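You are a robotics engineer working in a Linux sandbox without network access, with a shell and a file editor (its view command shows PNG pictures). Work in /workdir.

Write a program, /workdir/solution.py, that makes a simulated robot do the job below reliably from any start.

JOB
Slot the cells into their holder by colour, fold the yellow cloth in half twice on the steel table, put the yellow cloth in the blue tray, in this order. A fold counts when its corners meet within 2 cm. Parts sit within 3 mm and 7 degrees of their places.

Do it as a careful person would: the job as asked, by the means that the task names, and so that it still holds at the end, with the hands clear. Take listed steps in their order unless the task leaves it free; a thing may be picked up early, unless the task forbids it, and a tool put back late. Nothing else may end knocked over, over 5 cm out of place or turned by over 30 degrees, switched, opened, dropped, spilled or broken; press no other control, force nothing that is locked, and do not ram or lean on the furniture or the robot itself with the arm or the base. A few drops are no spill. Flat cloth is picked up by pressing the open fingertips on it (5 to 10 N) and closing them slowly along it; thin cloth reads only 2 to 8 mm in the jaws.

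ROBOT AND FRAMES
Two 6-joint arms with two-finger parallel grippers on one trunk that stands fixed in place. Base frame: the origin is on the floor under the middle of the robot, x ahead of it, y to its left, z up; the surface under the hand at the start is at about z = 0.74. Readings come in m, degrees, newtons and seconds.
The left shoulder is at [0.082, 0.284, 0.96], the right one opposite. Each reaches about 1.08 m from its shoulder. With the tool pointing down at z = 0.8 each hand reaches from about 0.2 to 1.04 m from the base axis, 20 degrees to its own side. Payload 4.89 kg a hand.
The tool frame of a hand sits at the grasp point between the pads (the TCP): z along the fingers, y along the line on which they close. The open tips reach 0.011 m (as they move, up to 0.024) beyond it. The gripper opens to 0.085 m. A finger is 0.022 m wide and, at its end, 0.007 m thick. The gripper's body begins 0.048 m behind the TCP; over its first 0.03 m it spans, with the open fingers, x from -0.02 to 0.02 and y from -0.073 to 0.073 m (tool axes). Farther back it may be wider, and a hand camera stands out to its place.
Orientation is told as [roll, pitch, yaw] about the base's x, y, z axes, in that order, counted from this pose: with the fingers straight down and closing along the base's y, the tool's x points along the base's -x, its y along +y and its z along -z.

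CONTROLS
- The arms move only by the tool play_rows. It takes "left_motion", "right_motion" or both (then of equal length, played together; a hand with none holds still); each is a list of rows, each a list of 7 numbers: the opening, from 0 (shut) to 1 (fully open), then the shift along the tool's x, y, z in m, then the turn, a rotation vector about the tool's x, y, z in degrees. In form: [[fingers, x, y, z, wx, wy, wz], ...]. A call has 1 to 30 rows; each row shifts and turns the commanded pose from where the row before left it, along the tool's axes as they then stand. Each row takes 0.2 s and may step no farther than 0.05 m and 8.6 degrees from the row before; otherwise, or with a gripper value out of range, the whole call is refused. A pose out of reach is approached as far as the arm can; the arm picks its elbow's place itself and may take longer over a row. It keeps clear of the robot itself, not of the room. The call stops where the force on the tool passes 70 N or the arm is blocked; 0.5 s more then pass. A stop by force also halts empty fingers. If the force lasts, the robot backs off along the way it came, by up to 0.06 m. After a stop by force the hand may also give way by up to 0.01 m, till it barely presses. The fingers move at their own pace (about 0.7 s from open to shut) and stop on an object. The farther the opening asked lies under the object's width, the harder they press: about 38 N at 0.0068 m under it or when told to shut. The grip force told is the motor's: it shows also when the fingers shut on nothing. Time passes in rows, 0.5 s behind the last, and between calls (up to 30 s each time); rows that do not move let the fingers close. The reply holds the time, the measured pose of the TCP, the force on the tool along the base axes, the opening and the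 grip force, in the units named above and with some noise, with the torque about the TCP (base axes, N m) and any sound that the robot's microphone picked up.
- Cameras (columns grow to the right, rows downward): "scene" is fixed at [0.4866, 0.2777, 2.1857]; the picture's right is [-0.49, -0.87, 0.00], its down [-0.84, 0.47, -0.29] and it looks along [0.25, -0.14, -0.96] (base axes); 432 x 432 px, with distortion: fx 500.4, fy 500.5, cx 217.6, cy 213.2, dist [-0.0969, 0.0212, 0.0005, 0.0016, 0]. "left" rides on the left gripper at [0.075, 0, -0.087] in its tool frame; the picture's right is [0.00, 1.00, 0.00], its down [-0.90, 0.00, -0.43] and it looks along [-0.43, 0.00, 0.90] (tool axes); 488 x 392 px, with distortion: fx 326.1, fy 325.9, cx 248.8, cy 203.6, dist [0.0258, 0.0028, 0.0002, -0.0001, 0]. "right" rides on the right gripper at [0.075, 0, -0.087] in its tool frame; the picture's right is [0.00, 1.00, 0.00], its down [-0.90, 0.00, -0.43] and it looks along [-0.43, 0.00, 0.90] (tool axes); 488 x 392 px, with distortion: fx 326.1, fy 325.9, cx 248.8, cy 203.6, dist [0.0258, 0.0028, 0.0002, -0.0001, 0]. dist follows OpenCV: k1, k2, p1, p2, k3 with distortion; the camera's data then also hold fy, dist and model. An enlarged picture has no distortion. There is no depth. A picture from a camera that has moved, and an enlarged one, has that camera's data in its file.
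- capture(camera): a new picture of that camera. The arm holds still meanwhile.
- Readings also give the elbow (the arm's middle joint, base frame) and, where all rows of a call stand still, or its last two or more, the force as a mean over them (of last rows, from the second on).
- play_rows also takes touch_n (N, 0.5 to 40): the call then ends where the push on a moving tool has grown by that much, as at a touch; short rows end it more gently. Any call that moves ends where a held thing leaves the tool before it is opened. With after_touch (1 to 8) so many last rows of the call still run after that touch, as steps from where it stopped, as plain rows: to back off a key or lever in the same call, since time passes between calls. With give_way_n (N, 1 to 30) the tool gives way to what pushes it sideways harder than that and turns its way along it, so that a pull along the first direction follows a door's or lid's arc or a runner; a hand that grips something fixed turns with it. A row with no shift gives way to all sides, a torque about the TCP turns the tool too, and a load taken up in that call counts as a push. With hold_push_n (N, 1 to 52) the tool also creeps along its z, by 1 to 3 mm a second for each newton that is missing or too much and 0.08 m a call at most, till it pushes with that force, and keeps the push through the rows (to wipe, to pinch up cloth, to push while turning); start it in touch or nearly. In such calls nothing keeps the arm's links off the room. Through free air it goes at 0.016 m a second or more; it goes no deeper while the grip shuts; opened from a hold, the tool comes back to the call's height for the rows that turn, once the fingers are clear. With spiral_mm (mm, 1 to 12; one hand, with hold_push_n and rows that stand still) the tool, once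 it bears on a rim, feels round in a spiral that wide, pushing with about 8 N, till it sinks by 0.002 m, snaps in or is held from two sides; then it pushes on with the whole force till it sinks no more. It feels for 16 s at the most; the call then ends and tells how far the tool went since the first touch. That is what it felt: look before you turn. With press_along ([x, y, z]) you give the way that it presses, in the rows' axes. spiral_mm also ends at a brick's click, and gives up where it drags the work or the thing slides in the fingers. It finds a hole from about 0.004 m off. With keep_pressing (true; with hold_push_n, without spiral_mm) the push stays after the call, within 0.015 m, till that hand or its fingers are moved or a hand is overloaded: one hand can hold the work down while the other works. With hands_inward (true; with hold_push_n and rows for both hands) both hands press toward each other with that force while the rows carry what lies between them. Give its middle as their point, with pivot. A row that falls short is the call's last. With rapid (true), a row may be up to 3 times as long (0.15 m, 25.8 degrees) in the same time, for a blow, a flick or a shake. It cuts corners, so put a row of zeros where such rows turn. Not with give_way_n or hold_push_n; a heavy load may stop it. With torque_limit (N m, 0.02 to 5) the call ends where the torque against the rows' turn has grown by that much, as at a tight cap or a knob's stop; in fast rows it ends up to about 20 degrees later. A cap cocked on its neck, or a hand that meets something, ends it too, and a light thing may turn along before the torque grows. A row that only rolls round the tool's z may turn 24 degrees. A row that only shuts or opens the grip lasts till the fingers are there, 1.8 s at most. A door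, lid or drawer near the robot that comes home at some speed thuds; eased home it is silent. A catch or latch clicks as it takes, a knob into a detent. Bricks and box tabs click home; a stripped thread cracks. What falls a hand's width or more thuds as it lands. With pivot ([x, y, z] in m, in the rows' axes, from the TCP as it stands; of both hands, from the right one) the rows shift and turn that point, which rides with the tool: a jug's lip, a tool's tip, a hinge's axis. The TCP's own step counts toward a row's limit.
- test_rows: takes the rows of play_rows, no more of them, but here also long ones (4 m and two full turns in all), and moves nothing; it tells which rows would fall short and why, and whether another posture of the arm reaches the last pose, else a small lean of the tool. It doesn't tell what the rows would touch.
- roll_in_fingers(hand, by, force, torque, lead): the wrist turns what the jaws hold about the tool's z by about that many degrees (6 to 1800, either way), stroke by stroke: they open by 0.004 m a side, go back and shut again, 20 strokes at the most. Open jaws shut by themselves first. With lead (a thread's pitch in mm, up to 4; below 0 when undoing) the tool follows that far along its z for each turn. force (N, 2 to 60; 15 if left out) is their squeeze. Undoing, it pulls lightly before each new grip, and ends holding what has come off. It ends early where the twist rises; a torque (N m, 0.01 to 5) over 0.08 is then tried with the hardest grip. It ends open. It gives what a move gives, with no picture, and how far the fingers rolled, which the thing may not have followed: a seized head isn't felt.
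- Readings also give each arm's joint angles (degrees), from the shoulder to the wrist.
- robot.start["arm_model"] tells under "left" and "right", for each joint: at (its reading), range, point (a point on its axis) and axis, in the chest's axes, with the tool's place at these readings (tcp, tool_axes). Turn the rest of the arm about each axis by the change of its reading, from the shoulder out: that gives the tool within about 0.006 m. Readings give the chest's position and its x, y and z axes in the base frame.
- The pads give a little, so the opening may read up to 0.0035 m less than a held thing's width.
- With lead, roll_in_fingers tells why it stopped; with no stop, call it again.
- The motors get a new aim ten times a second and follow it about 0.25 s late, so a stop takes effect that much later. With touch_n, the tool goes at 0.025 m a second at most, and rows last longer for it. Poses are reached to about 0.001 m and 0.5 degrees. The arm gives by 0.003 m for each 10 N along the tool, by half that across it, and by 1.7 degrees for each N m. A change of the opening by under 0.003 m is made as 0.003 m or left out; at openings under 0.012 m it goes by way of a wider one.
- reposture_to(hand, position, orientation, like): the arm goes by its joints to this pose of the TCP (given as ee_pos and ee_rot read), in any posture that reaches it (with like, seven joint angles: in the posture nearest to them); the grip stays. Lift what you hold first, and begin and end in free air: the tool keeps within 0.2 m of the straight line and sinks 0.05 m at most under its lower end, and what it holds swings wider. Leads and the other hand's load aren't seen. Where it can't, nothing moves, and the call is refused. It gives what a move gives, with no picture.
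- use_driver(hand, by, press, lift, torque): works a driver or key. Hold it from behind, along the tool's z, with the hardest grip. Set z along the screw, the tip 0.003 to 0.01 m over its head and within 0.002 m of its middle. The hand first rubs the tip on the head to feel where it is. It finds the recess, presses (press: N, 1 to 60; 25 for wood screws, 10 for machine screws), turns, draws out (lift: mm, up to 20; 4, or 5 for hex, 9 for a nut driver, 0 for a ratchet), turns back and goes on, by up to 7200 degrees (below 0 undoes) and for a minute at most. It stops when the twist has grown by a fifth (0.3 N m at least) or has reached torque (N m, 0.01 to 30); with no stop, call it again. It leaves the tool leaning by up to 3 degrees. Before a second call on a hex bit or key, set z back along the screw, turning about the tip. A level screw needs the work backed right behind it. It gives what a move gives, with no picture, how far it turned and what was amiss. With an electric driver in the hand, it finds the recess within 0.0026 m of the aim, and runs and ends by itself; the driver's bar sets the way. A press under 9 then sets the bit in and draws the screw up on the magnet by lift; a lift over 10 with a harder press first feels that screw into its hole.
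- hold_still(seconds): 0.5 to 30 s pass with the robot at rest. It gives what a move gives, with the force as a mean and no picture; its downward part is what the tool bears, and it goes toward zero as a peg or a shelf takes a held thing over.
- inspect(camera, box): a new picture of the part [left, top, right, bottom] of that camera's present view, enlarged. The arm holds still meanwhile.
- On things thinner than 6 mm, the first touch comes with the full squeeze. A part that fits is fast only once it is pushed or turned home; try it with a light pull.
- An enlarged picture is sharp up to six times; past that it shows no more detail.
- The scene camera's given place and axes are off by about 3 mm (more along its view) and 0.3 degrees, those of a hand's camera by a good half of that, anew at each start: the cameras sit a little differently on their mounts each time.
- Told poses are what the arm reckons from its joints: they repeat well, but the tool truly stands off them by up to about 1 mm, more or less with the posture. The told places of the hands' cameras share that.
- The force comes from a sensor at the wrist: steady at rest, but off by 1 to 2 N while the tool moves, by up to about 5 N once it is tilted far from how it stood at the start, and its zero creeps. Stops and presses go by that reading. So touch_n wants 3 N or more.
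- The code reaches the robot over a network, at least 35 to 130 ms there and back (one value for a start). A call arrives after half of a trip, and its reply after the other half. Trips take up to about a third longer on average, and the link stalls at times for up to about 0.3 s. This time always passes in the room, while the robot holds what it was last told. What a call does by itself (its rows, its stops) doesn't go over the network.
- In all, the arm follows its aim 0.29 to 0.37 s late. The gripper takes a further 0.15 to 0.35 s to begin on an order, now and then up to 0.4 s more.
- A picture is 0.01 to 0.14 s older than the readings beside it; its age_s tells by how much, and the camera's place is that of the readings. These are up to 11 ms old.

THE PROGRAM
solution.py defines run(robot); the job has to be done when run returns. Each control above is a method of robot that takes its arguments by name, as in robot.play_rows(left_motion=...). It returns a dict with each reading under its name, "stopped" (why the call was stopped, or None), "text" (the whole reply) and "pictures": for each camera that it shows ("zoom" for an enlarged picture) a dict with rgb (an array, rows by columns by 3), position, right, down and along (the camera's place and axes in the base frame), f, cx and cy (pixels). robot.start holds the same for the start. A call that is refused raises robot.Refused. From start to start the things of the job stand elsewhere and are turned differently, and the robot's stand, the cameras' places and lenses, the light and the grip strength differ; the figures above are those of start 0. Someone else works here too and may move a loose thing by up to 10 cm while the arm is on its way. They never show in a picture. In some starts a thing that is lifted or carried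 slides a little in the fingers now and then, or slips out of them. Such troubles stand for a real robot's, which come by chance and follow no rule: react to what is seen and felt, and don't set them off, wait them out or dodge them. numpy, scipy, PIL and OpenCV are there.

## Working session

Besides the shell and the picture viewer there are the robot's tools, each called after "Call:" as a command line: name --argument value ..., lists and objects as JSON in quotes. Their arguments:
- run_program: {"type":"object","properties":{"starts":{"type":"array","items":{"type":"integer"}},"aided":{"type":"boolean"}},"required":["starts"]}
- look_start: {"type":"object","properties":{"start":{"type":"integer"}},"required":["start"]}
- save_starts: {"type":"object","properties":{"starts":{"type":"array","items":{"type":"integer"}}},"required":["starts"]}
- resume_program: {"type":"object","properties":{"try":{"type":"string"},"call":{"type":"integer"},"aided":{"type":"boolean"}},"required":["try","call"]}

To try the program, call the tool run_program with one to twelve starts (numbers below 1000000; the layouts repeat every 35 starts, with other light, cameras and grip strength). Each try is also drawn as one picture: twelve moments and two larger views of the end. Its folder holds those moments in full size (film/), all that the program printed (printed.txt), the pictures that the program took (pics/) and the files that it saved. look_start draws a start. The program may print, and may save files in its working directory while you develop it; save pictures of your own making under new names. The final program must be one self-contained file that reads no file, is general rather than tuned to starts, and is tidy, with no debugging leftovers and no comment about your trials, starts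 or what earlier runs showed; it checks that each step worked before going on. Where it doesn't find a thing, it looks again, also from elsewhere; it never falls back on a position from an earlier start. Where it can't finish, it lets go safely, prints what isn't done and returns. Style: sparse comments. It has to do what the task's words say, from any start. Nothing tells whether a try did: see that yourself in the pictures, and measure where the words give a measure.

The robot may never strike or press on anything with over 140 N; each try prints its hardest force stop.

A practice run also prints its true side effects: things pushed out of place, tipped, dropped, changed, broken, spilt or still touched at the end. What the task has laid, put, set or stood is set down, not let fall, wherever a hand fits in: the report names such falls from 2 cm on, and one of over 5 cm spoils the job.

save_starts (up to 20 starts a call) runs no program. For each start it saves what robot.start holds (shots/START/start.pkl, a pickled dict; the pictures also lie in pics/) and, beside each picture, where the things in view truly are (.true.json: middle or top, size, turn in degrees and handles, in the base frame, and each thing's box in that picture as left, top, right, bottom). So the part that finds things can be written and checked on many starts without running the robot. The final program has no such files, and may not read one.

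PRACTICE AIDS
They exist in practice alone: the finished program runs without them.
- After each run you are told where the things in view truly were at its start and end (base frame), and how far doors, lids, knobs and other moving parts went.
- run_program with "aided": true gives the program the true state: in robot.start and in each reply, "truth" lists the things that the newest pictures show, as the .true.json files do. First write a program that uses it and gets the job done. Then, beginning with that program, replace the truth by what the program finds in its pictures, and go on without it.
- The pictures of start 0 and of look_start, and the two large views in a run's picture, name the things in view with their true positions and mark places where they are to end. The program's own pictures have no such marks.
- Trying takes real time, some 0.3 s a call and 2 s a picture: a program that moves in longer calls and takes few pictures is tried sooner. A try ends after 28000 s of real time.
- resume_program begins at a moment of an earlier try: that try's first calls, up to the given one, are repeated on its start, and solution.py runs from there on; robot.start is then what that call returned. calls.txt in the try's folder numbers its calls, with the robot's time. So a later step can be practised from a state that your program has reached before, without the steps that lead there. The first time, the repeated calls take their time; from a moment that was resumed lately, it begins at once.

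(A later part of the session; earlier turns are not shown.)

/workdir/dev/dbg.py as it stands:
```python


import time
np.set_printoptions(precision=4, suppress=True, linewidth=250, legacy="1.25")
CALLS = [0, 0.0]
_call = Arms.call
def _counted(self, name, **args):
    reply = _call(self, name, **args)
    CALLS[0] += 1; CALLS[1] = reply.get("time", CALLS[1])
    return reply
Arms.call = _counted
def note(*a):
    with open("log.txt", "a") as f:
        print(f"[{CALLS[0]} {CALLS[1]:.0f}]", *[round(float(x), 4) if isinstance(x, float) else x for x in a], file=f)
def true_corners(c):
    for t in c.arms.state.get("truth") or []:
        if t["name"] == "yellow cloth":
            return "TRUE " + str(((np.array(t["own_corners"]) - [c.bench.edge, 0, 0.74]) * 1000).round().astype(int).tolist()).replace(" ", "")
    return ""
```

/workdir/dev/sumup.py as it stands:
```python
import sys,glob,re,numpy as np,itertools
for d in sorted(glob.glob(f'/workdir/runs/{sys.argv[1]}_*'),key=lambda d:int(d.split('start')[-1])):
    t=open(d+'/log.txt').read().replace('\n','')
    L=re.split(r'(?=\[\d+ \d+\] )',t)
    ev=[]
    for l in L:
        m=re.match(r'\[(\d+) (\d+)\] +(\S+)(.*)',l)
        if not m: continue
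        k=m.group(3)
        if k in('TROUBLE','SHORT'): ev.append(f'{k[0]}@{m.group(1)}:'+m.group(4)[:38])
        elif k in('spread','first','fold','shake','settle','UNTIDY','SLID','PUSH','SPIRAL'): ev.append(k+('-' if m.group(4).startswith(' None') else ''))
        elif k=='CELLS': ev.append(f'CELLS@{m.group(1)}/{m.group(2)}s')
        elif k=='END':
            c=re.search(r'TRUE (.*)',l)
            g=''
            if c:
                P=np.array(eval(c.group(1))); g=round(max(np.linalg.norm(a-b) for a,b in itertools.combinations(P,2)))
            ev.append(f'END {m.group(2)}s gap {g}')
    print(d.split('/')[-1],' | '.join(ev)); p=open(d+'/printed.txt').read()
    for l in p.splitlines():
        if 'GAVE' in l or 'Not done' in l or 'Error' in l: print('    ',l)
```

Call:
run_program --starts '[18,24,4,30,25,32,21,10,27,13,14,15]' --aided true

```text
start 18: the program ran to its end; ended at 526 s after 292 calls; force stops 0; side effects: none; picture: runs/050_start18/film.png
truly, at the start (base frame, m): red reference cell middle [0.897, 0.324, 0.764], turned -119.0 degrees; orange reference cell middle [0.694, 0.11, 0.764], turned 44.0 degrees; yellow reference cell middle [0.81, 0.018, 0.764], turned 83.0 degrees; green reference cell middle [0.677, 0.302, 0.764], turned -121.0 degrees; blue reference cell middle [0.776, 0.052, 0.764], turned 172.0 degrees; purple reference cell middle [0.736, 0.121, 0.764], turned -82.0 degrees; pink reference cell middle [0.925, -0.019, 0.764], turned -79.0 degrees; white reference cell middle [0.793, 0.273, 0.764], turned 152.0 degrees; grey reference cell middle [0.757, -0.058, 0.764], turned -47.0 degrees; black reference cell middle [0.793, 0.124, 0.764], turned -99.0 degrees; yellow cloth middle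 [0.844, -0.207, 0.756], its own corners [[0.846, -0.15, 0.741], [0.916, -0.247, 0.741], [0.852, -0.325, 0.741], [0.7, -0.141, 0.741]], 33% lying open; steel table top [1.024, -0.16, 0.74], turned -90.0 degrees; cel tray top [0.84, -0.5, 0.744], turned -90.0 degrees; blue tray middle [0.84, -0.5, 0.751], turned -90.0 degrees; wooden cell holder middle [0.91, 0.15, 0.753], turned -90.0 degrees
truly, at the end (base frame, m): red reference cell middle [0.931, 0.23, 0.772], turned -91.0 degrees; orange reference cell middle [0.93, 0.191, 0.772], turned -91.0 degrees; yellow reference cell middle [0.93, 0.15, 0.772], turned -90.0 degrees; green reference cell middle [0.93, 0.11, 0.772], turned -90.0 degrees; blue reference cell middle [0.93, 0.07, 0.772], turned -90.0 degrees; purple reference cell middle [0.889, 0.231, 0.772], turned -90.0 degrees; pink reference cell middle [0.889, 0.19, 0.772], turned -91.0 degrees; white reference cell middle [0.888, 0.15, 0.772], turned -90.0 degrees; grey reference cell middle [0.888, 0.111, 0.772], turned -90.0 degrees; black reference cell middle [0.888, 0.071, 0.772], turned -90.0 degrees; yellow cloth middle [0.835, -0.499, 0.748], its own corners [[0.756, -0.425, 0.75], [0.761, -0.425, 0.745], [0.762, -0.421, 0.746], [0.764, -0.42, 0.749]], 27% lying open; steel table top [1.024, -0.16, 0.74], turned -90.0 degrees; cel tray top [0.84, -0.5, 0.744], turned -90.0 degrees

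start 24: the program ran to its end; ended at 516 s after 282 calls; force stops 0; side effects: none; picture: runs/050_start24/film.png
truly, at the start (base frame, m): red reference cell middle [0.869, 0.369, 0.764], turned -110.0 degrees; orange reference cell middle [0.696, 0.125, 0.764], turned -84.0 degrees; yellow reference cell middle [0.812, 0.086, 0.764], turned 141.0 degrees; green reference cell middle [0.92, 0.379, 0.764], turned -137.0 degrees; blue reference cell middle [0.745, 0.169, 0.764], turned 21.0 degrees; purple reference cell middle [0.862, 0.289, 0.764], turned -175.0 degrees; pink reference cell middle [0.951, 0.065, 0.764], turned -169.0 degrees; white reference cell middle [0.8, 0.191, 0.764], turned -42.0 degrees; grey reference cell middle [0.772, 0.13, 0.764], turned 94.0 degrees; black reference cell middle [0.835, 0.208, 0.764], turned 70.0 degrees; yellow cloth middle [0.896, -0.071, 0.758], its own corners [[0.897, -0.023, 0.741], [0.981, -0.103, 0.741], [0.933, -0.157, 0.741], [0.747, -0.018, 0.741]], 31% lying open; steel table top [1.074, -0.06, 0.74], turned -90.0 degrees; cel tray top [0.89, -0.4, 0.744], turned -90.0 degrees
truly, at the end (base frame, m): red reference cell middle [0.983, 0.329, 0.772], turned -90.0 degrees; orange reference cell middle [0.982, 0.288, 0.772], turned -90.0 degrees; yellow reference cell middle [0.982, 0.248, 0.772], turned -91.0 degrees; green reference cell middle [0.982, 0.209, 0.772], turned -90.0 degrees; blue reference cell middle [0.982, 0.169, 0.772], turned -90.0 degrees; purple reference cell middle [0.94, 0.329, 0.772], turned -90.0 degrees; pink reference cell middle [0.94, 0.289, 0.772], turned -91.0 degrees; white reference cell middle [0.94, 0.249, 0.772], turned -90.0 degrees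; grey reference cell middle [0.94, 0.209, 0.772], turned -90.0 degrees; black reference cell middle [0.939, 0.169, 0.772], turned -90.0 degrees; yellow cloth middle [0.884, -0.399, 0.748], its own corners [[0.803, -0.325, 0.752], [0.811, -0.325, 0.745], [0.813, -0.324, 0.746], [0.811, -0.325, 0.747]], 28% lying open; steel table top [1.074, -0.06, 0.74], turned -90.0 degrees; cel tray top [0.89, -0.4, 0.744], turned -90.0 degrees

start 4: the program ran to its end; ended at 607 s after 315 calls; force stops 0; side effects: none; picture: runs/050_start4/film.png
truly, at the start (base frame, m): red reference cell middle [0.908, 0.331, 0.764], turned 118.0 degrees; orange reference cell middle [0.79, 0.254, 0.764], turned 42.0 degrees; yellow reference cell middle [0.871, -0.005, 0.764], turned 100.0 degrees; green reference cell middle [0.771, 0.386, 0.764], turned 53.0 degrees; blue reference cell middle [0.774, 0.198, 0.764], turned 4.0 degrees; purple reference cell middle [0.954, 0.359, 0.764], turned 94.0 degrees; pink reference cell middle [0.865, 0.083, 0.764], turned 25.0 degrees; white reference cell middle [0.756, 0.309, 0.764], turned 133.0 degrees; grey reference cell middle [0.765, 0.064, 0.764], turned -38.0 degrees; black reference cell middle [0.844, 0.217, 0.764], turned 151.0 degrees; yellow cloth middle [0.927, -0.17, 0.757], its own corners [[0.93, -0.109, 0.741], [0.995, -0.22, 0.741], [0.928, -0.285, 0.741], [0.787, -0.09, 0.741]], 33% lying open; steel table top [1.074, -0.11, 0.74], turned -90.0 degrees; cel tray top [0.89, -0.45, 0.744], turned -90.0 degrees; blue tray middle [0.89, -0.45, 0.751], turned -90.0 degrees
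truly, at the end (base frame, m): red reference cell middle [0.98, 0.279, 0.772], turned -91.0 degrees; orange reference cell middle [0.98, 0.24, 0.772], turned -92.0 degrees; green reference cell middle [0.979, 0.16, 0.772], turned -91.0 degrees; blue reference cell middle [0.979, 0.12, 0.772], turned -91.0 degrees; pink reference cell middle [0.938, 0.241, 0.772], turned -90.0 degrees; grey reference cell middle [0.937, 0.161, 0.772], turned -90.0 degrees; black reference cell middle [0.936, 0.12, 0.772], turned -90.0 degrees; yellow cloth middle [0.889, -0.45, 0.748], its own corners [[0.814, -0.372, 0.749], [0.82, -0.374, 0.745], [0.824, -0.371, 0.746], [0.82, -0.368, 0.749]], 27% lying open; steel table top [1.074, -0.11, 0.74], turned -90.0 degrees; cel tray top [0.89, -0.45, 0.744], turned -90.0 degrees

start 30: the program ran to its end; ended at 1065 s after 493 calls; force stops 0; side effects: none; picture: runs/050_start30/film.png
truly, at the start (base frame, m): red reference cell middle [0.795, 0.471, 0.764], turned -98.0 degrees; orange reference cell middle [0.72, 0.402, 0.764], turned -87.0 degrees; yellow reference cell middle [0.715, 0.219, 0.764], turned 64.0 degrees; green reference cell middle [0.782, 0.41, 0.764], turned -73.0 degrees; blue reference cell middle [0.672, 0.116, 0.764], turned 22.0 degrees; purple reference cell middle [0.643, 0.262, 0.764], turned 134.0 degrees; pink reference cell middle [0.682, 0.189, 0.764], turned -79.0 degrees; white reference cell middle [0.639, 0.427, 0.764], turned 79.0 degrees; grey reference cell middle [0.701, 0.273, 0.764], turned 78.0 degrees; black reference cell middle [0.78, 0.294, 0.764], turned 90.0 degrees; yellow cloth middle [0.734, 0.006, 0.756], its own corners [[0.748, 0.035, 0.741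], [0.796, -0.049, 0.741], [0.747, -0.101, 0.741], [0.6, 0.092, 0.741]], 32% lying open; steel table top [0.974, -0.01, 0.74], turned -90.0 degrees; cel tray top [0.79, -0.35, 0.744], turned -90.0 degrees; wooden cell holder middle [0.86, 0.3, 0.753], turned -90.0 degrees
truly, at the end (base frame, m): red reference cell middle [0.884, 0.379, 0.772], turned -90.0 degrees; orange reference cell middle [0.884, 0.338, 0.772], turned -90.0 degrees; yellow reference cell middle [0.884, 0.298, 0.772], turned -90.0 degrees; green reference cell middle [0.884, 0.258, 0.772], turned -90.0 degrees; blue reference cell middle [0.885, 0.218, 0.772], turned -90.0 degrees; purple reference cell middle [0.842, 0.378, 0.772], turned -90.0 degrees; pink reference cell middle [0.842, 0.338, 0.772], turned -90.0 degrees; white reference cell middle [0.842, 0.299, 0.772], turned -90.0 degrees; grey reference cell middle [0.842, 0.258, 0.772], turned -90.0 degrees; black reference cell middle [0.842, 0.218, 0.772], turned -90.0 degrees; yellow cloth middle [0.792, -0.35, 0.748], its own corners [[0.715, -0.279, 0.754], [0.722, -0.277, 0.746], [0.719, -0.273, 0.75], [0.721, -0.273, 0.752]], 26% lying open; steel table top [0.974, -0.01, 0.74], turned -90.0 degrees; cel tray top [0.79, -0.35, 0.744], turned -90.0 degrees; blue tray middle [0.79, -0.35, 0.751], turned -90.0 degrees
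The fold is not neat: beginning again.

start 25: the program ran to its end; ended at 598 s after 309 calls; force stops 0; side effects: none; picture: runs/050_start25/film.png
truly, at the start (base frame, m): red reference cell middle [0.766, 0.481, 0.764], turned 35.0 degrees; orange reference cell middle [0.642, 0.212, 0.764], turned -25.0 degrees; yellow reference cell middle [0.676, 0.139, 0.764], turned -87.0 degrees; green reference cell middle [0.653, 0.348, 0.764], turned -29.0 degrees; blue reference cell middle [0.584, 0.196, 0.764], turned 56.0 degrees; purple reference cell middle [0.8, 0.459, 0.764], turned -12.0 degrees; pink reference cell middle [0.783, 0.153, 0.764], turned -125.0 degrees; white reference cell middle [0.603, 0.301, 0.764], turned -6.0 degrees; grey reference cell middle [0.668, 0.08, 0.764], turned -157.0 degrees; black reference cell middle [0.76, 0.235, 0.764], turned 63.0 degrees; yellow cloth middle [0.823, -0.039, 0.76], its own corners [[0.845, -0.013, 0.741], [0.855, -0.11, 0.741], [0.78, -0.134, 0.741], [0.731, 0.074, 0.742]], 30% lying open; steel table top [0.974, -0.06, 0.74], turned -90.0 degrees; cel tray top [0.79, -0.4, 0.744], turned -90.0 degrees; blue tray middle [0.79, -0.4, 0.751], turned -90.0 degrees
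truly, at the end (base frame, m): green reference cell middle [0.882, 0.211, 0.772], turned -90.0 degrees; grey reference cell middle [0.841, 0.211, 0.772], turned -89.0 degrees; black reference cell middle [0.84, 0.17, 0.772], turned -90.0 degrees; yellow cloth middle [0.792, -0.398, 0.748], its own corners [[0.716, -0.324, 0.753], [0.718, -0.326, 0.745], [0.717, -0.326, 0.747], [0.72, -0.324, 0.75]], 26% lying open; steel table top [0.974, -0.06, 0.74], turned -90.0 degrees; cel tray top [0.79, -0.4, 0.744], turned -90.0 degrees; blue tray middle [0.79, -0.4, 0.751], turned -90.0 degrees

start 32: the program ran to its end; ended at 660 s after 371 calls; force stops 0; side effects: none; picture: runs/050_start32/film.png
truly, at the start (base frame, m): red reference cell middle [0.804, 0.536, 0.764], turned 121.0 degrees; orange reference cell middle [0.706, 0.35, 0.764], turned -28.0 degrees; yellow reference cell middle [0.856, 0.104, 0.764], turned 25.0 degrees; green reference cell middle [0.687, 0.484, 0.764], turned 6.0 degrees; blue reference cell middle [0.667, 0.218, 0.764], turned -28.0 degrees; purple reference cell middle [0.753, 0.355, 0.764], turned 124.0 degrees; pink reference cell middle [0.717, 0.29, 0.764], turned -99.0 degrees; white reference cell middle [0.607, 0.39, 0.764], turned -152.0 degrees; grey reference cell middle [0.712, 0.21, 0.764], turned 33.0 degrees; black reference cell middle [0.789, 0.232, 0.764], turned -111.0 degrees; yellow cloth middle [0.773, -0.055, 0.757], its own corners [[0.776, -0.015, 0.741], [0.847, -0.104, 0.741], [0.772, -0.161, 0.741], [0.64, 0.026, 0.741]], 33% lying open; steel table top [0.974, -0.01, 0.74], turned -90.0 degrees; cel tray top [0.79, -0.35, 0.744], turned -90.0 degrees; wooden cell holder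 middle [0.86, 0.3, 0.753], turned -90.0 degrees; blue tray middle [0.79, -0.35, 0.751], turned -90.0 degrees
truly, at the end (base frame, m): red reference cell middle [0.879, 0.379, 0.772], turned -91.0 degrees; orange reference cell middle [0.879, 0.34, 0.772], turned -91.0 degrees; yellow reference cell middle [0.879, 0.299, 0.772], turned -91.0 degrees; green reference cell middle [0.879, 0.26, 0.772], turned -91.0 degrees; blue reference cell middle [0.878, 0.22, 0.772], turned -91.0 degrees; purple reference cell middle [0.837, 0.381, 0.772], turned -91.0 degrees; pink reference cell middle [0.837, 0.34, 0.772], turned -91.0 degrees; white reference cell middle [0.836, 0.3, 0.772], turned -91.0 degrees; grey reference cell middle [0.836, 0.26, 0.772], turned -90.0 degrees; black reference cell middle [0.836, 0.22, 0.772], turned -90.0 degrees; yellow cloth middle [0.792, -0.349, 0.748], its own corners [[0.714, -0.274, 0.755], [0.714, -0.279, 0.745], [0.715, -0.273, 0.75], [0.721, -0.271, 0.753]], 26% lying open; steel table top [0.974, -0.01, 0.74], turned -90.0 degrees; cel tray top [0.79, -0.35, 0.744], turned -90.0 degrees; blue tray middle [0.79, -0.35, 0.751], turned -90.0 degrees
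Trying a cell again: it is not where it was
Trying a cell again: it is not where it was
Trying a cell again: it is not where it was
Trying a cell again: it is not where it was

start 21: the program ran to its end; ended at 1093 s after 523 calls; force stops 0; side effects: none; picture: runs/050_start21/film.png
truly, at the start (base frame, m): red reference cell middle [0.79, 0.455, 0.764], turned 120.0 degrees; orange reference cell middle [0.734, 0.154, 0.764], turned 1.0 degrees; green reference cell middle [0.673, 0.329, 0.764], turned 85.0 degrees; blue reference cell middle [0.709, 0.055, 0.764], turned -72.0 degrees; purple reference cell middle [0.785, 0.216, 0.764], turned -52.0 degrees; pink reference cell middle [0.804, 0.114, 0.764], turned -103.0 degrees; white reference cell middle [0.771, 0.405, 0.764], turned -126.0 degrees; grey reference cell middle [0.81, 0.027, 0.764], turned 32.0 degrees; black reference cell middle [0.732, 0.109, 0.764], turned 71.0 degrees; yellow cloth middle [0.804, -0.074, 0.759], its own corners [[0.824, -0.05, 0.742], [0.814, -0.153, 0.741], [0.784, -0.179, 0.741], [0.706, 0.027, 0.768]], 29% lying open; steel table top [0.974, -0.06, 0.74], turned -90.0 degrees; cel tray top [0.79, -0.4, 0.744], turned -90.0 degrees; wooden cell holder middle [0.86, 0.25, 0.753], turned -90.0 degrees; blue tray middle [0.79, -0.4, 0.751], turned -90.0 degrees
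truly, at the end (base frame, m): red reference cell middle [0.882, 0.329, 0.772], turned -90.0 degrees; orange reference cell middle [0.883, 0.289, 0.772], turned -90.0 degrees; yellow reference cell middle [0.883, 0.25, 0.772], turned -90.0 degrees; green reference cell middle [0.883, 0.21, 0.772], turned -90.0 degrees; purple reference cell middle [0.84, 0.329, 0.772], turned -90.0 degrees; pink reference cell middle [0.84, 0.289, 0.772], turned -90.0 degrees; white reference cell middle [0.84, 0.249, 0.772], turned -90.0 degrees; grey reference cell middle [0.841, 0.209, 0.772], turned -90.0 degrees; yellow cloth middle [0.794, -0.399, 0.748], its own corners [[0.717, -0.326, 0.754], [0.722, -0.321, 0.748], [0.722, -0.323, 0.746], [0.721, -0.327, 0.745]], 27% lying open; steel table top [0.974, -0.06, 0.74], turned -90.0 degrees; cel tray top [0.79, -0.4, 0.744], turned -90.0 degrees; blue tray middle [0.79, -0.4, 0.751], turned -90.0 degrees
Trying the cloth again: a hand fell short of its goal
Trying the cloth again: a hand fell short of its goal
Trying the cloth again: a hand fell short of its goal
Trying the cloth again: a hand fell short of its goal

start 10: the program ran to its end; ended at 518 s after 282 calls; force stops 0; side effects: none; picture: runs/050_start10/film.png
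truly, at the start (base frame, m): red reference cell middle [0.781, 0.501, 0.764], turned -115.0 degrees; orange reference cell middle [0.58, 0.284, 0.764], turned -73.0 degrees; yellow reference cell middle [0.702, 0.186, 0.764], turned -40.0 degrees; green reference cell middle [0.788, 0.275, 0.764], turned -25.0 degrees; blue reference cell middle [0.648, 0.164, 0.764], turned 125.0 degrees; purple reference cell middle [0.662, 0.291, 0.764], turned -73.0 degrees; pink reference cell middle [0.759, 0.238, 0.764], turned -24.0 degrees; white reference cell middle [0.716, 0.413, 0.764], turned 113.0 degrees; grey reference cell middle [0.758, 0.103, 0.764], turned 2.0 degrees; black reference cell middle [0.749, 0.309, 0.764], turned 5.0 degrees; yellow cloth middle [0.735, -0.05, 0.757], its own corners [[0.746, -0.005, 0.741], [0.775, -0.127, 0.741], [0.707, -0.163, 0.741], [0.613, 0.051, 0.741]], 33% lying open; steel table top [0.974, -0.01, 0.74], turned -90.0 degrees; cel tray top [0.79, -0.35, 0.744], turned -90.0 degrees; blue tray middle [0.79, -0.35, 0.751], turned -90.0 degrees; wooden cell holder middle [0.86, 0.3, 0.753], turned -90.0 degrees
truly, at the end (base frame, m): red reference cell middle [0.883, 0.379, 0.772], turned -90.0 degrees; orange reference cell middle [0.883, 0.339, 0.772], turned -90.0 degrees; yellow reference cell middle [0.884, 0.299, 0.772], turned -90.0 degrees; green reference cell middle [0.884, 0.26, 0.772], turned -90.0 degrees; blue reference cell middle [0.883, 0.219, 0.772], turned -90.0 degrees; purple reference cell middle [0.841, 0.379, 0.772], turned -90.0 degrees; pink reference cell middle [0.841, 0.339, 0.772], turned -90.0 degrees; white reference cell middle [0.841, 0.299, 0.772], turned -90.0 degrees; grey reference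 cell middle [0.841, 0.259, 0.772], turned -90.0 degrees; black reference cell middle [0.841, 0.219, 0.772], turned -90.0 degrees; yellow cloth middle [0.784, -0.351, 0.748], its own corners [[0.707, -0.276, 0.755], [0.71, -0.278, 0.745], [0.711, -0.274, 0.752], [0.714, -0.273, 0.752]], 26% lying open; steel table top [0.974, -0.01, 0.74], turned -90.0 degrees; cel tray top [0.79, -0.35, 0.744], turned -90.0 degrees; blue tray middle [0.79, -0.35, 0.751], turned -90.0 degrees

start 27: the program ran to its end; ended at 565 s after 301 calls; force stops 0; side effects: none; picture: runs/050_start27/film.png
truly, at the start (base frame, m): red reference cell middle [0.803, 0.466, 0.764], turned -6.0 degrees; orange reference cell middle [0.635, 0.215, 0.764], turned 157.0 degrees; yellow reference cell middle [0.875, 0.069, 0.764], turned -135.0 degrees; green reference cell middle [0.675, 0.408, 0.764], turned -18.0 degrees; blue reference cell middle [0.73, 0.323, 0.764], turned 97.0 degrees; purple reference cell middle [0.827, 0.435, 0.764], turned -19.0 degrees; pink reference cell middle [0.738, 0.162, 0.764], turned 90.0 degrees; white reference cell middle [0.69, 0.228, 0.764], turned 136.0 degrees; grey reference cell middle [0.798, 0.152, 0.764], turned -167.0 degrees; black reference cell middle [0.784, 0.276, 0.764], turned -39.0 degrees; yellow cloth middle [0.846, -0.023, 0.758], its own corners [[0.863, 0.017, 0.741], [0.904, -0.081, 0.741], [0.849, -0.131, 0.741], [0.736, 0.071, 0.742]], 30% lying open; cel tray top [0.79, -0.35, 0.744], turned -90.0 degrees; blue tray middle [0.79, -0.35, 0.751], turned -90.0 degrees; wooden cell holder middle [0.86, 0.3, 0.753], turned -90.0 degrees
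truly, at the end (base frame, m): red reference cell middle [0.883, 0.381, 0.772], turned -90.0 degrees; orange reference cell middle [0.882, 0.341, 0.772], turned -90.0 degrees; yellow reference cell middle [0.883, 0.301, 0.772], turned -90.0 degrees; green reference cell middle [0.883, 0.261, 0.772], turned -90.0 degrees; blue reference cell middle [0.883, 0.221, 0.772], turned -90.0 degrees; purple reference cell middle [0.84, 0.38, 0.772], turned -90.0 degrees; pink reference cell middle [0.84, 0.341, 0.772], turned -90.0 degrees; white reference cell middle [0.841, 0.3, 0.772], turned -90.0 degrees; grey reference cell middle [0.841, 0.261, 0.772], turned -90.0 degrees; black reference cell middle [0.841, 0.221, 0.772], turned -90.0 degrees; yellow cloth middle [0.788, -0.35, 0.748], its own corners [[0.712, -0.274, 0.755], [0.712, -0.278, 0.745], [0.713, -0.273, 0.747], [0.718, -0.271, 0.749]], 27% lying open; steel table top [0.974, -0.01, 0.74], turned -90.0 degrees; cel tray top [0.79, -0.35, 0.744], turned -90.0 degrees; blue tray middle [0.79, -0.35, 0.751], turned -90.0 degrees

start 13: the program ran to its end; ended at 491 s after 275 calls; force stops 0; side effects: none; picture: runs/050_start13/film.png
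truly, at the start (base frame, m): red reference cell middle [0.806, 0.37, 0.764], turned -40.0 degrees; orange reference cell middle [0.722, 0.324, 0.764], turned -39.0 degrees; yellow reference cell middle [0.763, 0.058, 0.764], turned -178.0 degrees; green reference cell middle [0.855, 0.397, 0.764], turned -177.0 degrees; blue reference cell middle [0.676, 0.183, 0.764], turned -37.0 degrees; purple reference cell middle [0.933, 0.399, 0.764], turned -105.0 degrees; pink reference cell middle [0.798, 0.145, 0.764], turned 93.0 degrees; white reference cell middle [0.744, 0.436, 0.764], turned 50.0 degrees; grey reference cell middle [0.648, 0.139, 0.764], turned -76.0 degrees; black reference cell middle [0.815, 0.224, 0.764], turned -132.0 degrees; yellow cloth middle [0.817, -0.101, 0.756], its own corners [[0.844, -0.061, 0.741], [0.857, -0.171, 0.741], [0.799, -0.223, 0.741], [0.697, -0.004, 0.742]], 34% lying open; steel table top [1.024, -0.06, 0.74], turned -90.0 degrees; cel tray top [0.84, -0.4, 0.744], turned -90.0 degrees
truly, at the end (base frame, m): red reference cell middle [0.931, 0.329, 0.772], turned -91.0 degrees; orange reference cell middle [0.931, 0.289, 0.772], turned -91.0 degrees; yellow reference cell middle [0.93, 0.249, 0.772], turned -91.0 degrees; green reference cell middle [0.93, 0.209, 0.772], turned -90.0 degrees; blue reference cell middle [0.93, 0.169, 0.772], turned -90.0 degrees; purple reference cell middle [0.889, 0.33, 0.772], turned -90.0 degrees; pink reference cell middle [0.889, 0.289, 0.772], turned -91.0 degrees; white reference cell middle [0.888, 0.25, 0.772], turned -90.0 degrees; grey reference cell middle [0.888, 0.209, 0.772], turned -91.0 degrees; black reference cell middle [0.888, 0.169, 0.772], turned -90.0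 degrees; yellow cloth middle [0.834, -0.402, 0.748], its own corners [[0.758, -0.326, 0.751], [0.758, -0.33, 0.745], [0.762, -0.326, 0.746], [0.764, -0.325, 0.75]], 25% lying open; steel table top [1.024, -0.06, 0.74], turned -90.0 degrees; cel tray top [0.84, -0.4, 0.744], turned -90.0 degrees

start 14: the program ran to its end; ended at 517 s after 287 calls; force stops 0; side effects: none; picture: runs/050_start14/film.png
truly, at the start (base frame, m): red reference cell middle [0.682, 0.399, 0.764], turned 30.0 degrees; orange reference cell middle [0.689, 0.352, 0.764], turned -85.0 degrees; yellow reference cell middle [0.857, 0.07, 0.764], turned -57.0 degrees; green reference cell middle [0.649, 0.513, 0.764], turned -16.0 degrees; blue reference cell middle [0.649, 0.248, 0.764], turned 64.0 degrees; purple reference cell middle [0.717, 0.479, 0.764], turned -125.0 degrees; pink reference cell middle [0.666, 0.169, 0.764], turned 21.0 degrees; white reference cell middle [0.708, 0.296, 0.764], turned -8.0 degrees; grey reference cell middle [0.779, 0.2, 0.764], turned 143.0 degrees; black reference cell middle [0.752, 0.25, 0.764], turned -98.0 degrees; yellow cloth middle [0.748, -0.014, 0.756], its own corners [[0.768, 0.025, 0.741], [0.784, -0.084, 0.741], [0.725, -0.116, 0.741], [0.658, 0.11, 0.741]], 31% lying open; steel table top [0.974, 0.04, 0.74], turned -90.0 degrees; cel tray top [0.79, -0.3, 0.744], turned -90.0 degrees; wooden cell holder middle [0.86, 0.35, 0.753], turned -90.0 degrees
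truly, at the end (base frame, m): red reference cell middle [0.88, 0.431, 0.772], turned -90.0 degrees; orange reference cell middle [0.881, 0.39, 0.772], turned -91.0 degrees; yellow reference cell middle [0.881, 0.35, 0.772], turned -89.0 degrees; green reference cell middle [0.881, 0.31, 0.772], turned -90.0 degrees; blue reference cell middle [0.882, 0.27, 0.772], turned -90.0 degrees; purple reference cell middle [0.839, 0.43, 0.772], turned -91.0 degrees; pink reference cell middle [0.839, 0.39, 0.772], turned -91.0 degrees; white reference cell middle [0.84, 0.349, 0.772], turned -90.0 degrees; grey reference cell middle [0.839, 0.31, 0.772], turned -90.0 degrees; black reference cell middle [0.84, 0.269, 0.772], turned -90.0 degrees; yellow cloth middle [0.784, -0.304, 0.748], its own corners [[0.707, -0.227, 0.751], [0.711, -0.23, 0.745], [0.712, -0.225, 0.746], [0.715, -0.226, 0.75]], 25% lying open; steel table top [0.974, 0.04, 0.74], turned -90.0 degrees; cel tray top [0.79, -0.3, 0.744], turned -90.0 degrees

start 15: the program ran to its end; ended at 524 s after 292 calls; force stops 0; side effects: none; picture: runs/050_start15/film.png
truly, at the start (base frame, m): red reference cell middle [0.758, 0.455, 0.764], turned 43.0 degrees; orange reference cell middle [0.743, 0.35, 0.764], turned -54.0 degrees; yellow reference cell middle [0.658, 0.057, 0.764], turned -53.0 degrees; green reference cell middle [0.643, 0.372, 0.764], turned -80.0 degrees; blue reference cell middle [0.685, 0.204, 0.764], turned -175.0 degrees; purple reference cell middle [0.787, 0.371, 0.764], turned 137.0 degrees; pink reference cell middle [0.739, 0.181, 0.764], turned -91.0 degrees; white reference cell middle [0.615, 0.241, 0.764], turned -75.0 degrees; grey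 reference cell middle [0.721, 0.221, 0.764], turned -35.0 degrees; black reference cell middle [0.676, 0.16, 0.764], turned 75.0 degrees; yellow cloth middle [0.747, -0.101, 0.76], its own corners [[0.751, -0.062, 0.741], [0.824, -0.142, 0.741], [0.753, -0.194, 0.741], [0.609, -0.025, 0.741]], 30% lying open; steel table top [0.974, -0.06, 0.74], turned -90.0 degrees; cel tray top [0.79, -0.4, 0.744], turned -90.0 degrees; wooden cell holder middle [0.86, 0.25, 0.753], turned -90.0 degrees; blue tray middle [0.79, -0.4, 0.751], turned -90.0 degrees
truly, at the end (base frame, m): red reference cell middle [0.885, 0.329, 0.772], turned -90.0 degrees; orange reference cell middle [0.886, 0.29, 0.772], turned -90.0 degrees; yellow reference cell middle [0.886, 0.25, 0.772], turned -90.0 degrees; green reference cell middle [0.886, 0.21, 0.772], turned -90.0 degrees; blue reference cell middle [0.886, 0.17, 0.772], turned -90.0 degrees; purple reference cell middle [0.843, 0.329, 0.772], turned -90.0 degrees; pink reference cell middle [0.843, 0.29, 0.772], turned -90.0 degrees; white reference cell middle [0.844, 0.249, 0.772], turned -90.0 degrees; grey reference cell middle [0.843, 0.21, 0.772], turned -90.0 degrees; black reference cell middle [0.845, 0.17, 0.772], turned -90.0 degrees; yellow cloth middle [0.785, -0.404, 0.748], its own corners [[0.712, -0.327, 0.75], [0.713, -0.329, 0.745], [0.714, -0.326, 0.746], [0.72, -0.324, 0.75]], 26% lying open; steel table top [0.974, -0.06, 0.74], turned -90.0 degrees; cel tray top [0.79, -0.4, 0.744], turned -90.0 degrees; blue tray middle [0.79, -0.4, 0.751], turned -90.0 degrees
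```

```bash
cd /workdir && ls && python3 dev/sumup.py 050 2>&1 | head -60 && python3 dev/folds.py 050 2>&1 | head -60
```

```text
__pycache__
build.sh
dev
pics
runs
shots
solution.py
src
start0
view
050_start4 PUSH | PUSH | PUSH | PUSH | CELLS@215/390s | spread | first | fold | settle | END 604s gap 10
050_start10 CELLS@176/290s | spread | first | fold | settle | END 514s gap 11
050_start13 PUSH | CELLS@176/281s | spread | first | fold | settle | END 487s gap 9
050_start14 CELLS@177/292s | spread | first | fold | settle | END 513s gap 8
050_start15 CELLS@186/300s | spread | first | fold | settle | END 520s gap 10
050_start18 PUSH | PUSH | CELLS@188/310s | spread | first | fold | settle | END 523s gap 9
050_start21 PUSH | CELLS@290/541s | spread | spread | spread | spread | spread | spread | S@392: {'left': (array([ 0.632 , -0.1067,  0 | T@392: a hand fell short of its goal | S@393: {'left': (array([ 0.6329, -0.107 ,  0 | spread | S@400: {'left': (array([ 0.6326, -0.108 ,  0 | T@400: a hand fell short of its goal | spread | S@406: {'left': (array([ 0.6327, -0.1067,  0 | T@406: a hand fell short of its goal | S@407: {'left': (array([ 0.6308, -0.1079,  0 | spread | S@416: {'left': (array([ 0.6329, -0.1069,  0 | T@416: a hand fell short of its goal | S@417: {'left': (array([ 0.6326, -0.1069,  0 | spread | first | fold | settle | END 1089s gap 10
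050_start24 PUSH | PUSH | CELLS@180/298s | spread | first | fold | settle | END 512s gap 12
050_start25 CELLS@176/299s | spread | spread | spread | first | fold | settle | END 594s gap 8
050_start27 PUSH | CELLS@199/342s | spread | first | fold | settle | END 562s gap 11
050_start30 CELLS@204/358s | spread | first | fold | UNTIDY | spread- | shake | spread | spread- | spread | spread | spread | spread | spread | spread | first | fold | settle | END 1061s gap 11
050_start32 PUSH | PUSH | T@160: 8 it is not where it was | T@179: 8 it is not where it was | T@198: 8 it is not where it was | T@234: 8 it is not where it was | PUSH | CELLS@271/447s | spread | first | fold | settle | END 656s gap 13
050_start10 near[30, 34] f1 [[-4,2],[-4,6]] f2 [0.0,0.0] end [7,5,10]
050_start13 near[33, 34] f1 [[-5,2],[-6,2]] f2 [2.5,0.5] end [6,5,6]
050_start14 near[34, 36] f1 [[-5,1],[-4,5]] f2 [2.0,3.5] end [8,5,6]
050_start15 near[32, 32] f1 [[-4,2],[-4,3]] f2 [2.5,1.0] end [8,5,5]
050_start18 near[34, 34] f1 [[-5,0],[-4,3]] f2 [1.5,-1.5] end [8,5,5]
050_start21 near[38, 38] f1 [[3,4],[-5,5]] f2 [2.5,-1.5] end [5,6,9]
050_start24 near[7, 42] f1 [[-6,3],[-5,3]] f2 [0.5,-1.0] end [10,1,7]
050_start25 near[34, 36] f1 [[-5,3],[-7,3]] f2 [0.5,0.5] end [4,2,8]
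050_start27 near[19, 36] f1 [[-3,1],[-6,4]] f2 [3.0,-0.5] end [6,7,10]
050_start30 near[34, 38] f1 [[-21,1],[-11,1]] f2 [-1.0,7.0] near[34, 39] f1 [[-2,-3],[-2,2]] f2 [4.0,2.5] end [7,6,8]
050_start32 near[30, 34] f1 [[-3,1],[-5,1]] f2 [0.5,0.5] end [7,8,10]
050_start4 near[17, 38] f1 [[-4,-2],[-4,1]] f2 [-3.0,-3.0] end [10,6,4]
```

```bash
cd /workdir && wc -l src/* && cat build.sh && grep -n "not where" -r src
```

```text
  288 src/a_base.py
  251 src/b_sight.py
  121 src/c_bench.py
  308 src/d_cells.py
  116 src/e_outline.py
  478 src/f_cloth.py
   17 src/z_run.py
 1579 total
#!/bin/bash
# build.sh [final | extra files...]
cd /workdir
if [ "$1" = final ]; then cat src/*.py | grep -v '#dbg$' > solution.py; else cat src/*.py dev/dbg.py "$@" > solution.py; fi
python3 -m py_compile solution.py && wc -l solution.py
src/c_bench.py:63:            raise Trouble("the table is not where it seemed")
src/c_bench.py:72:            raise Trouble("the table's edge is not where it seemed")
src/d_cells.py:143:            raise Trouble("it is not where it was")
```

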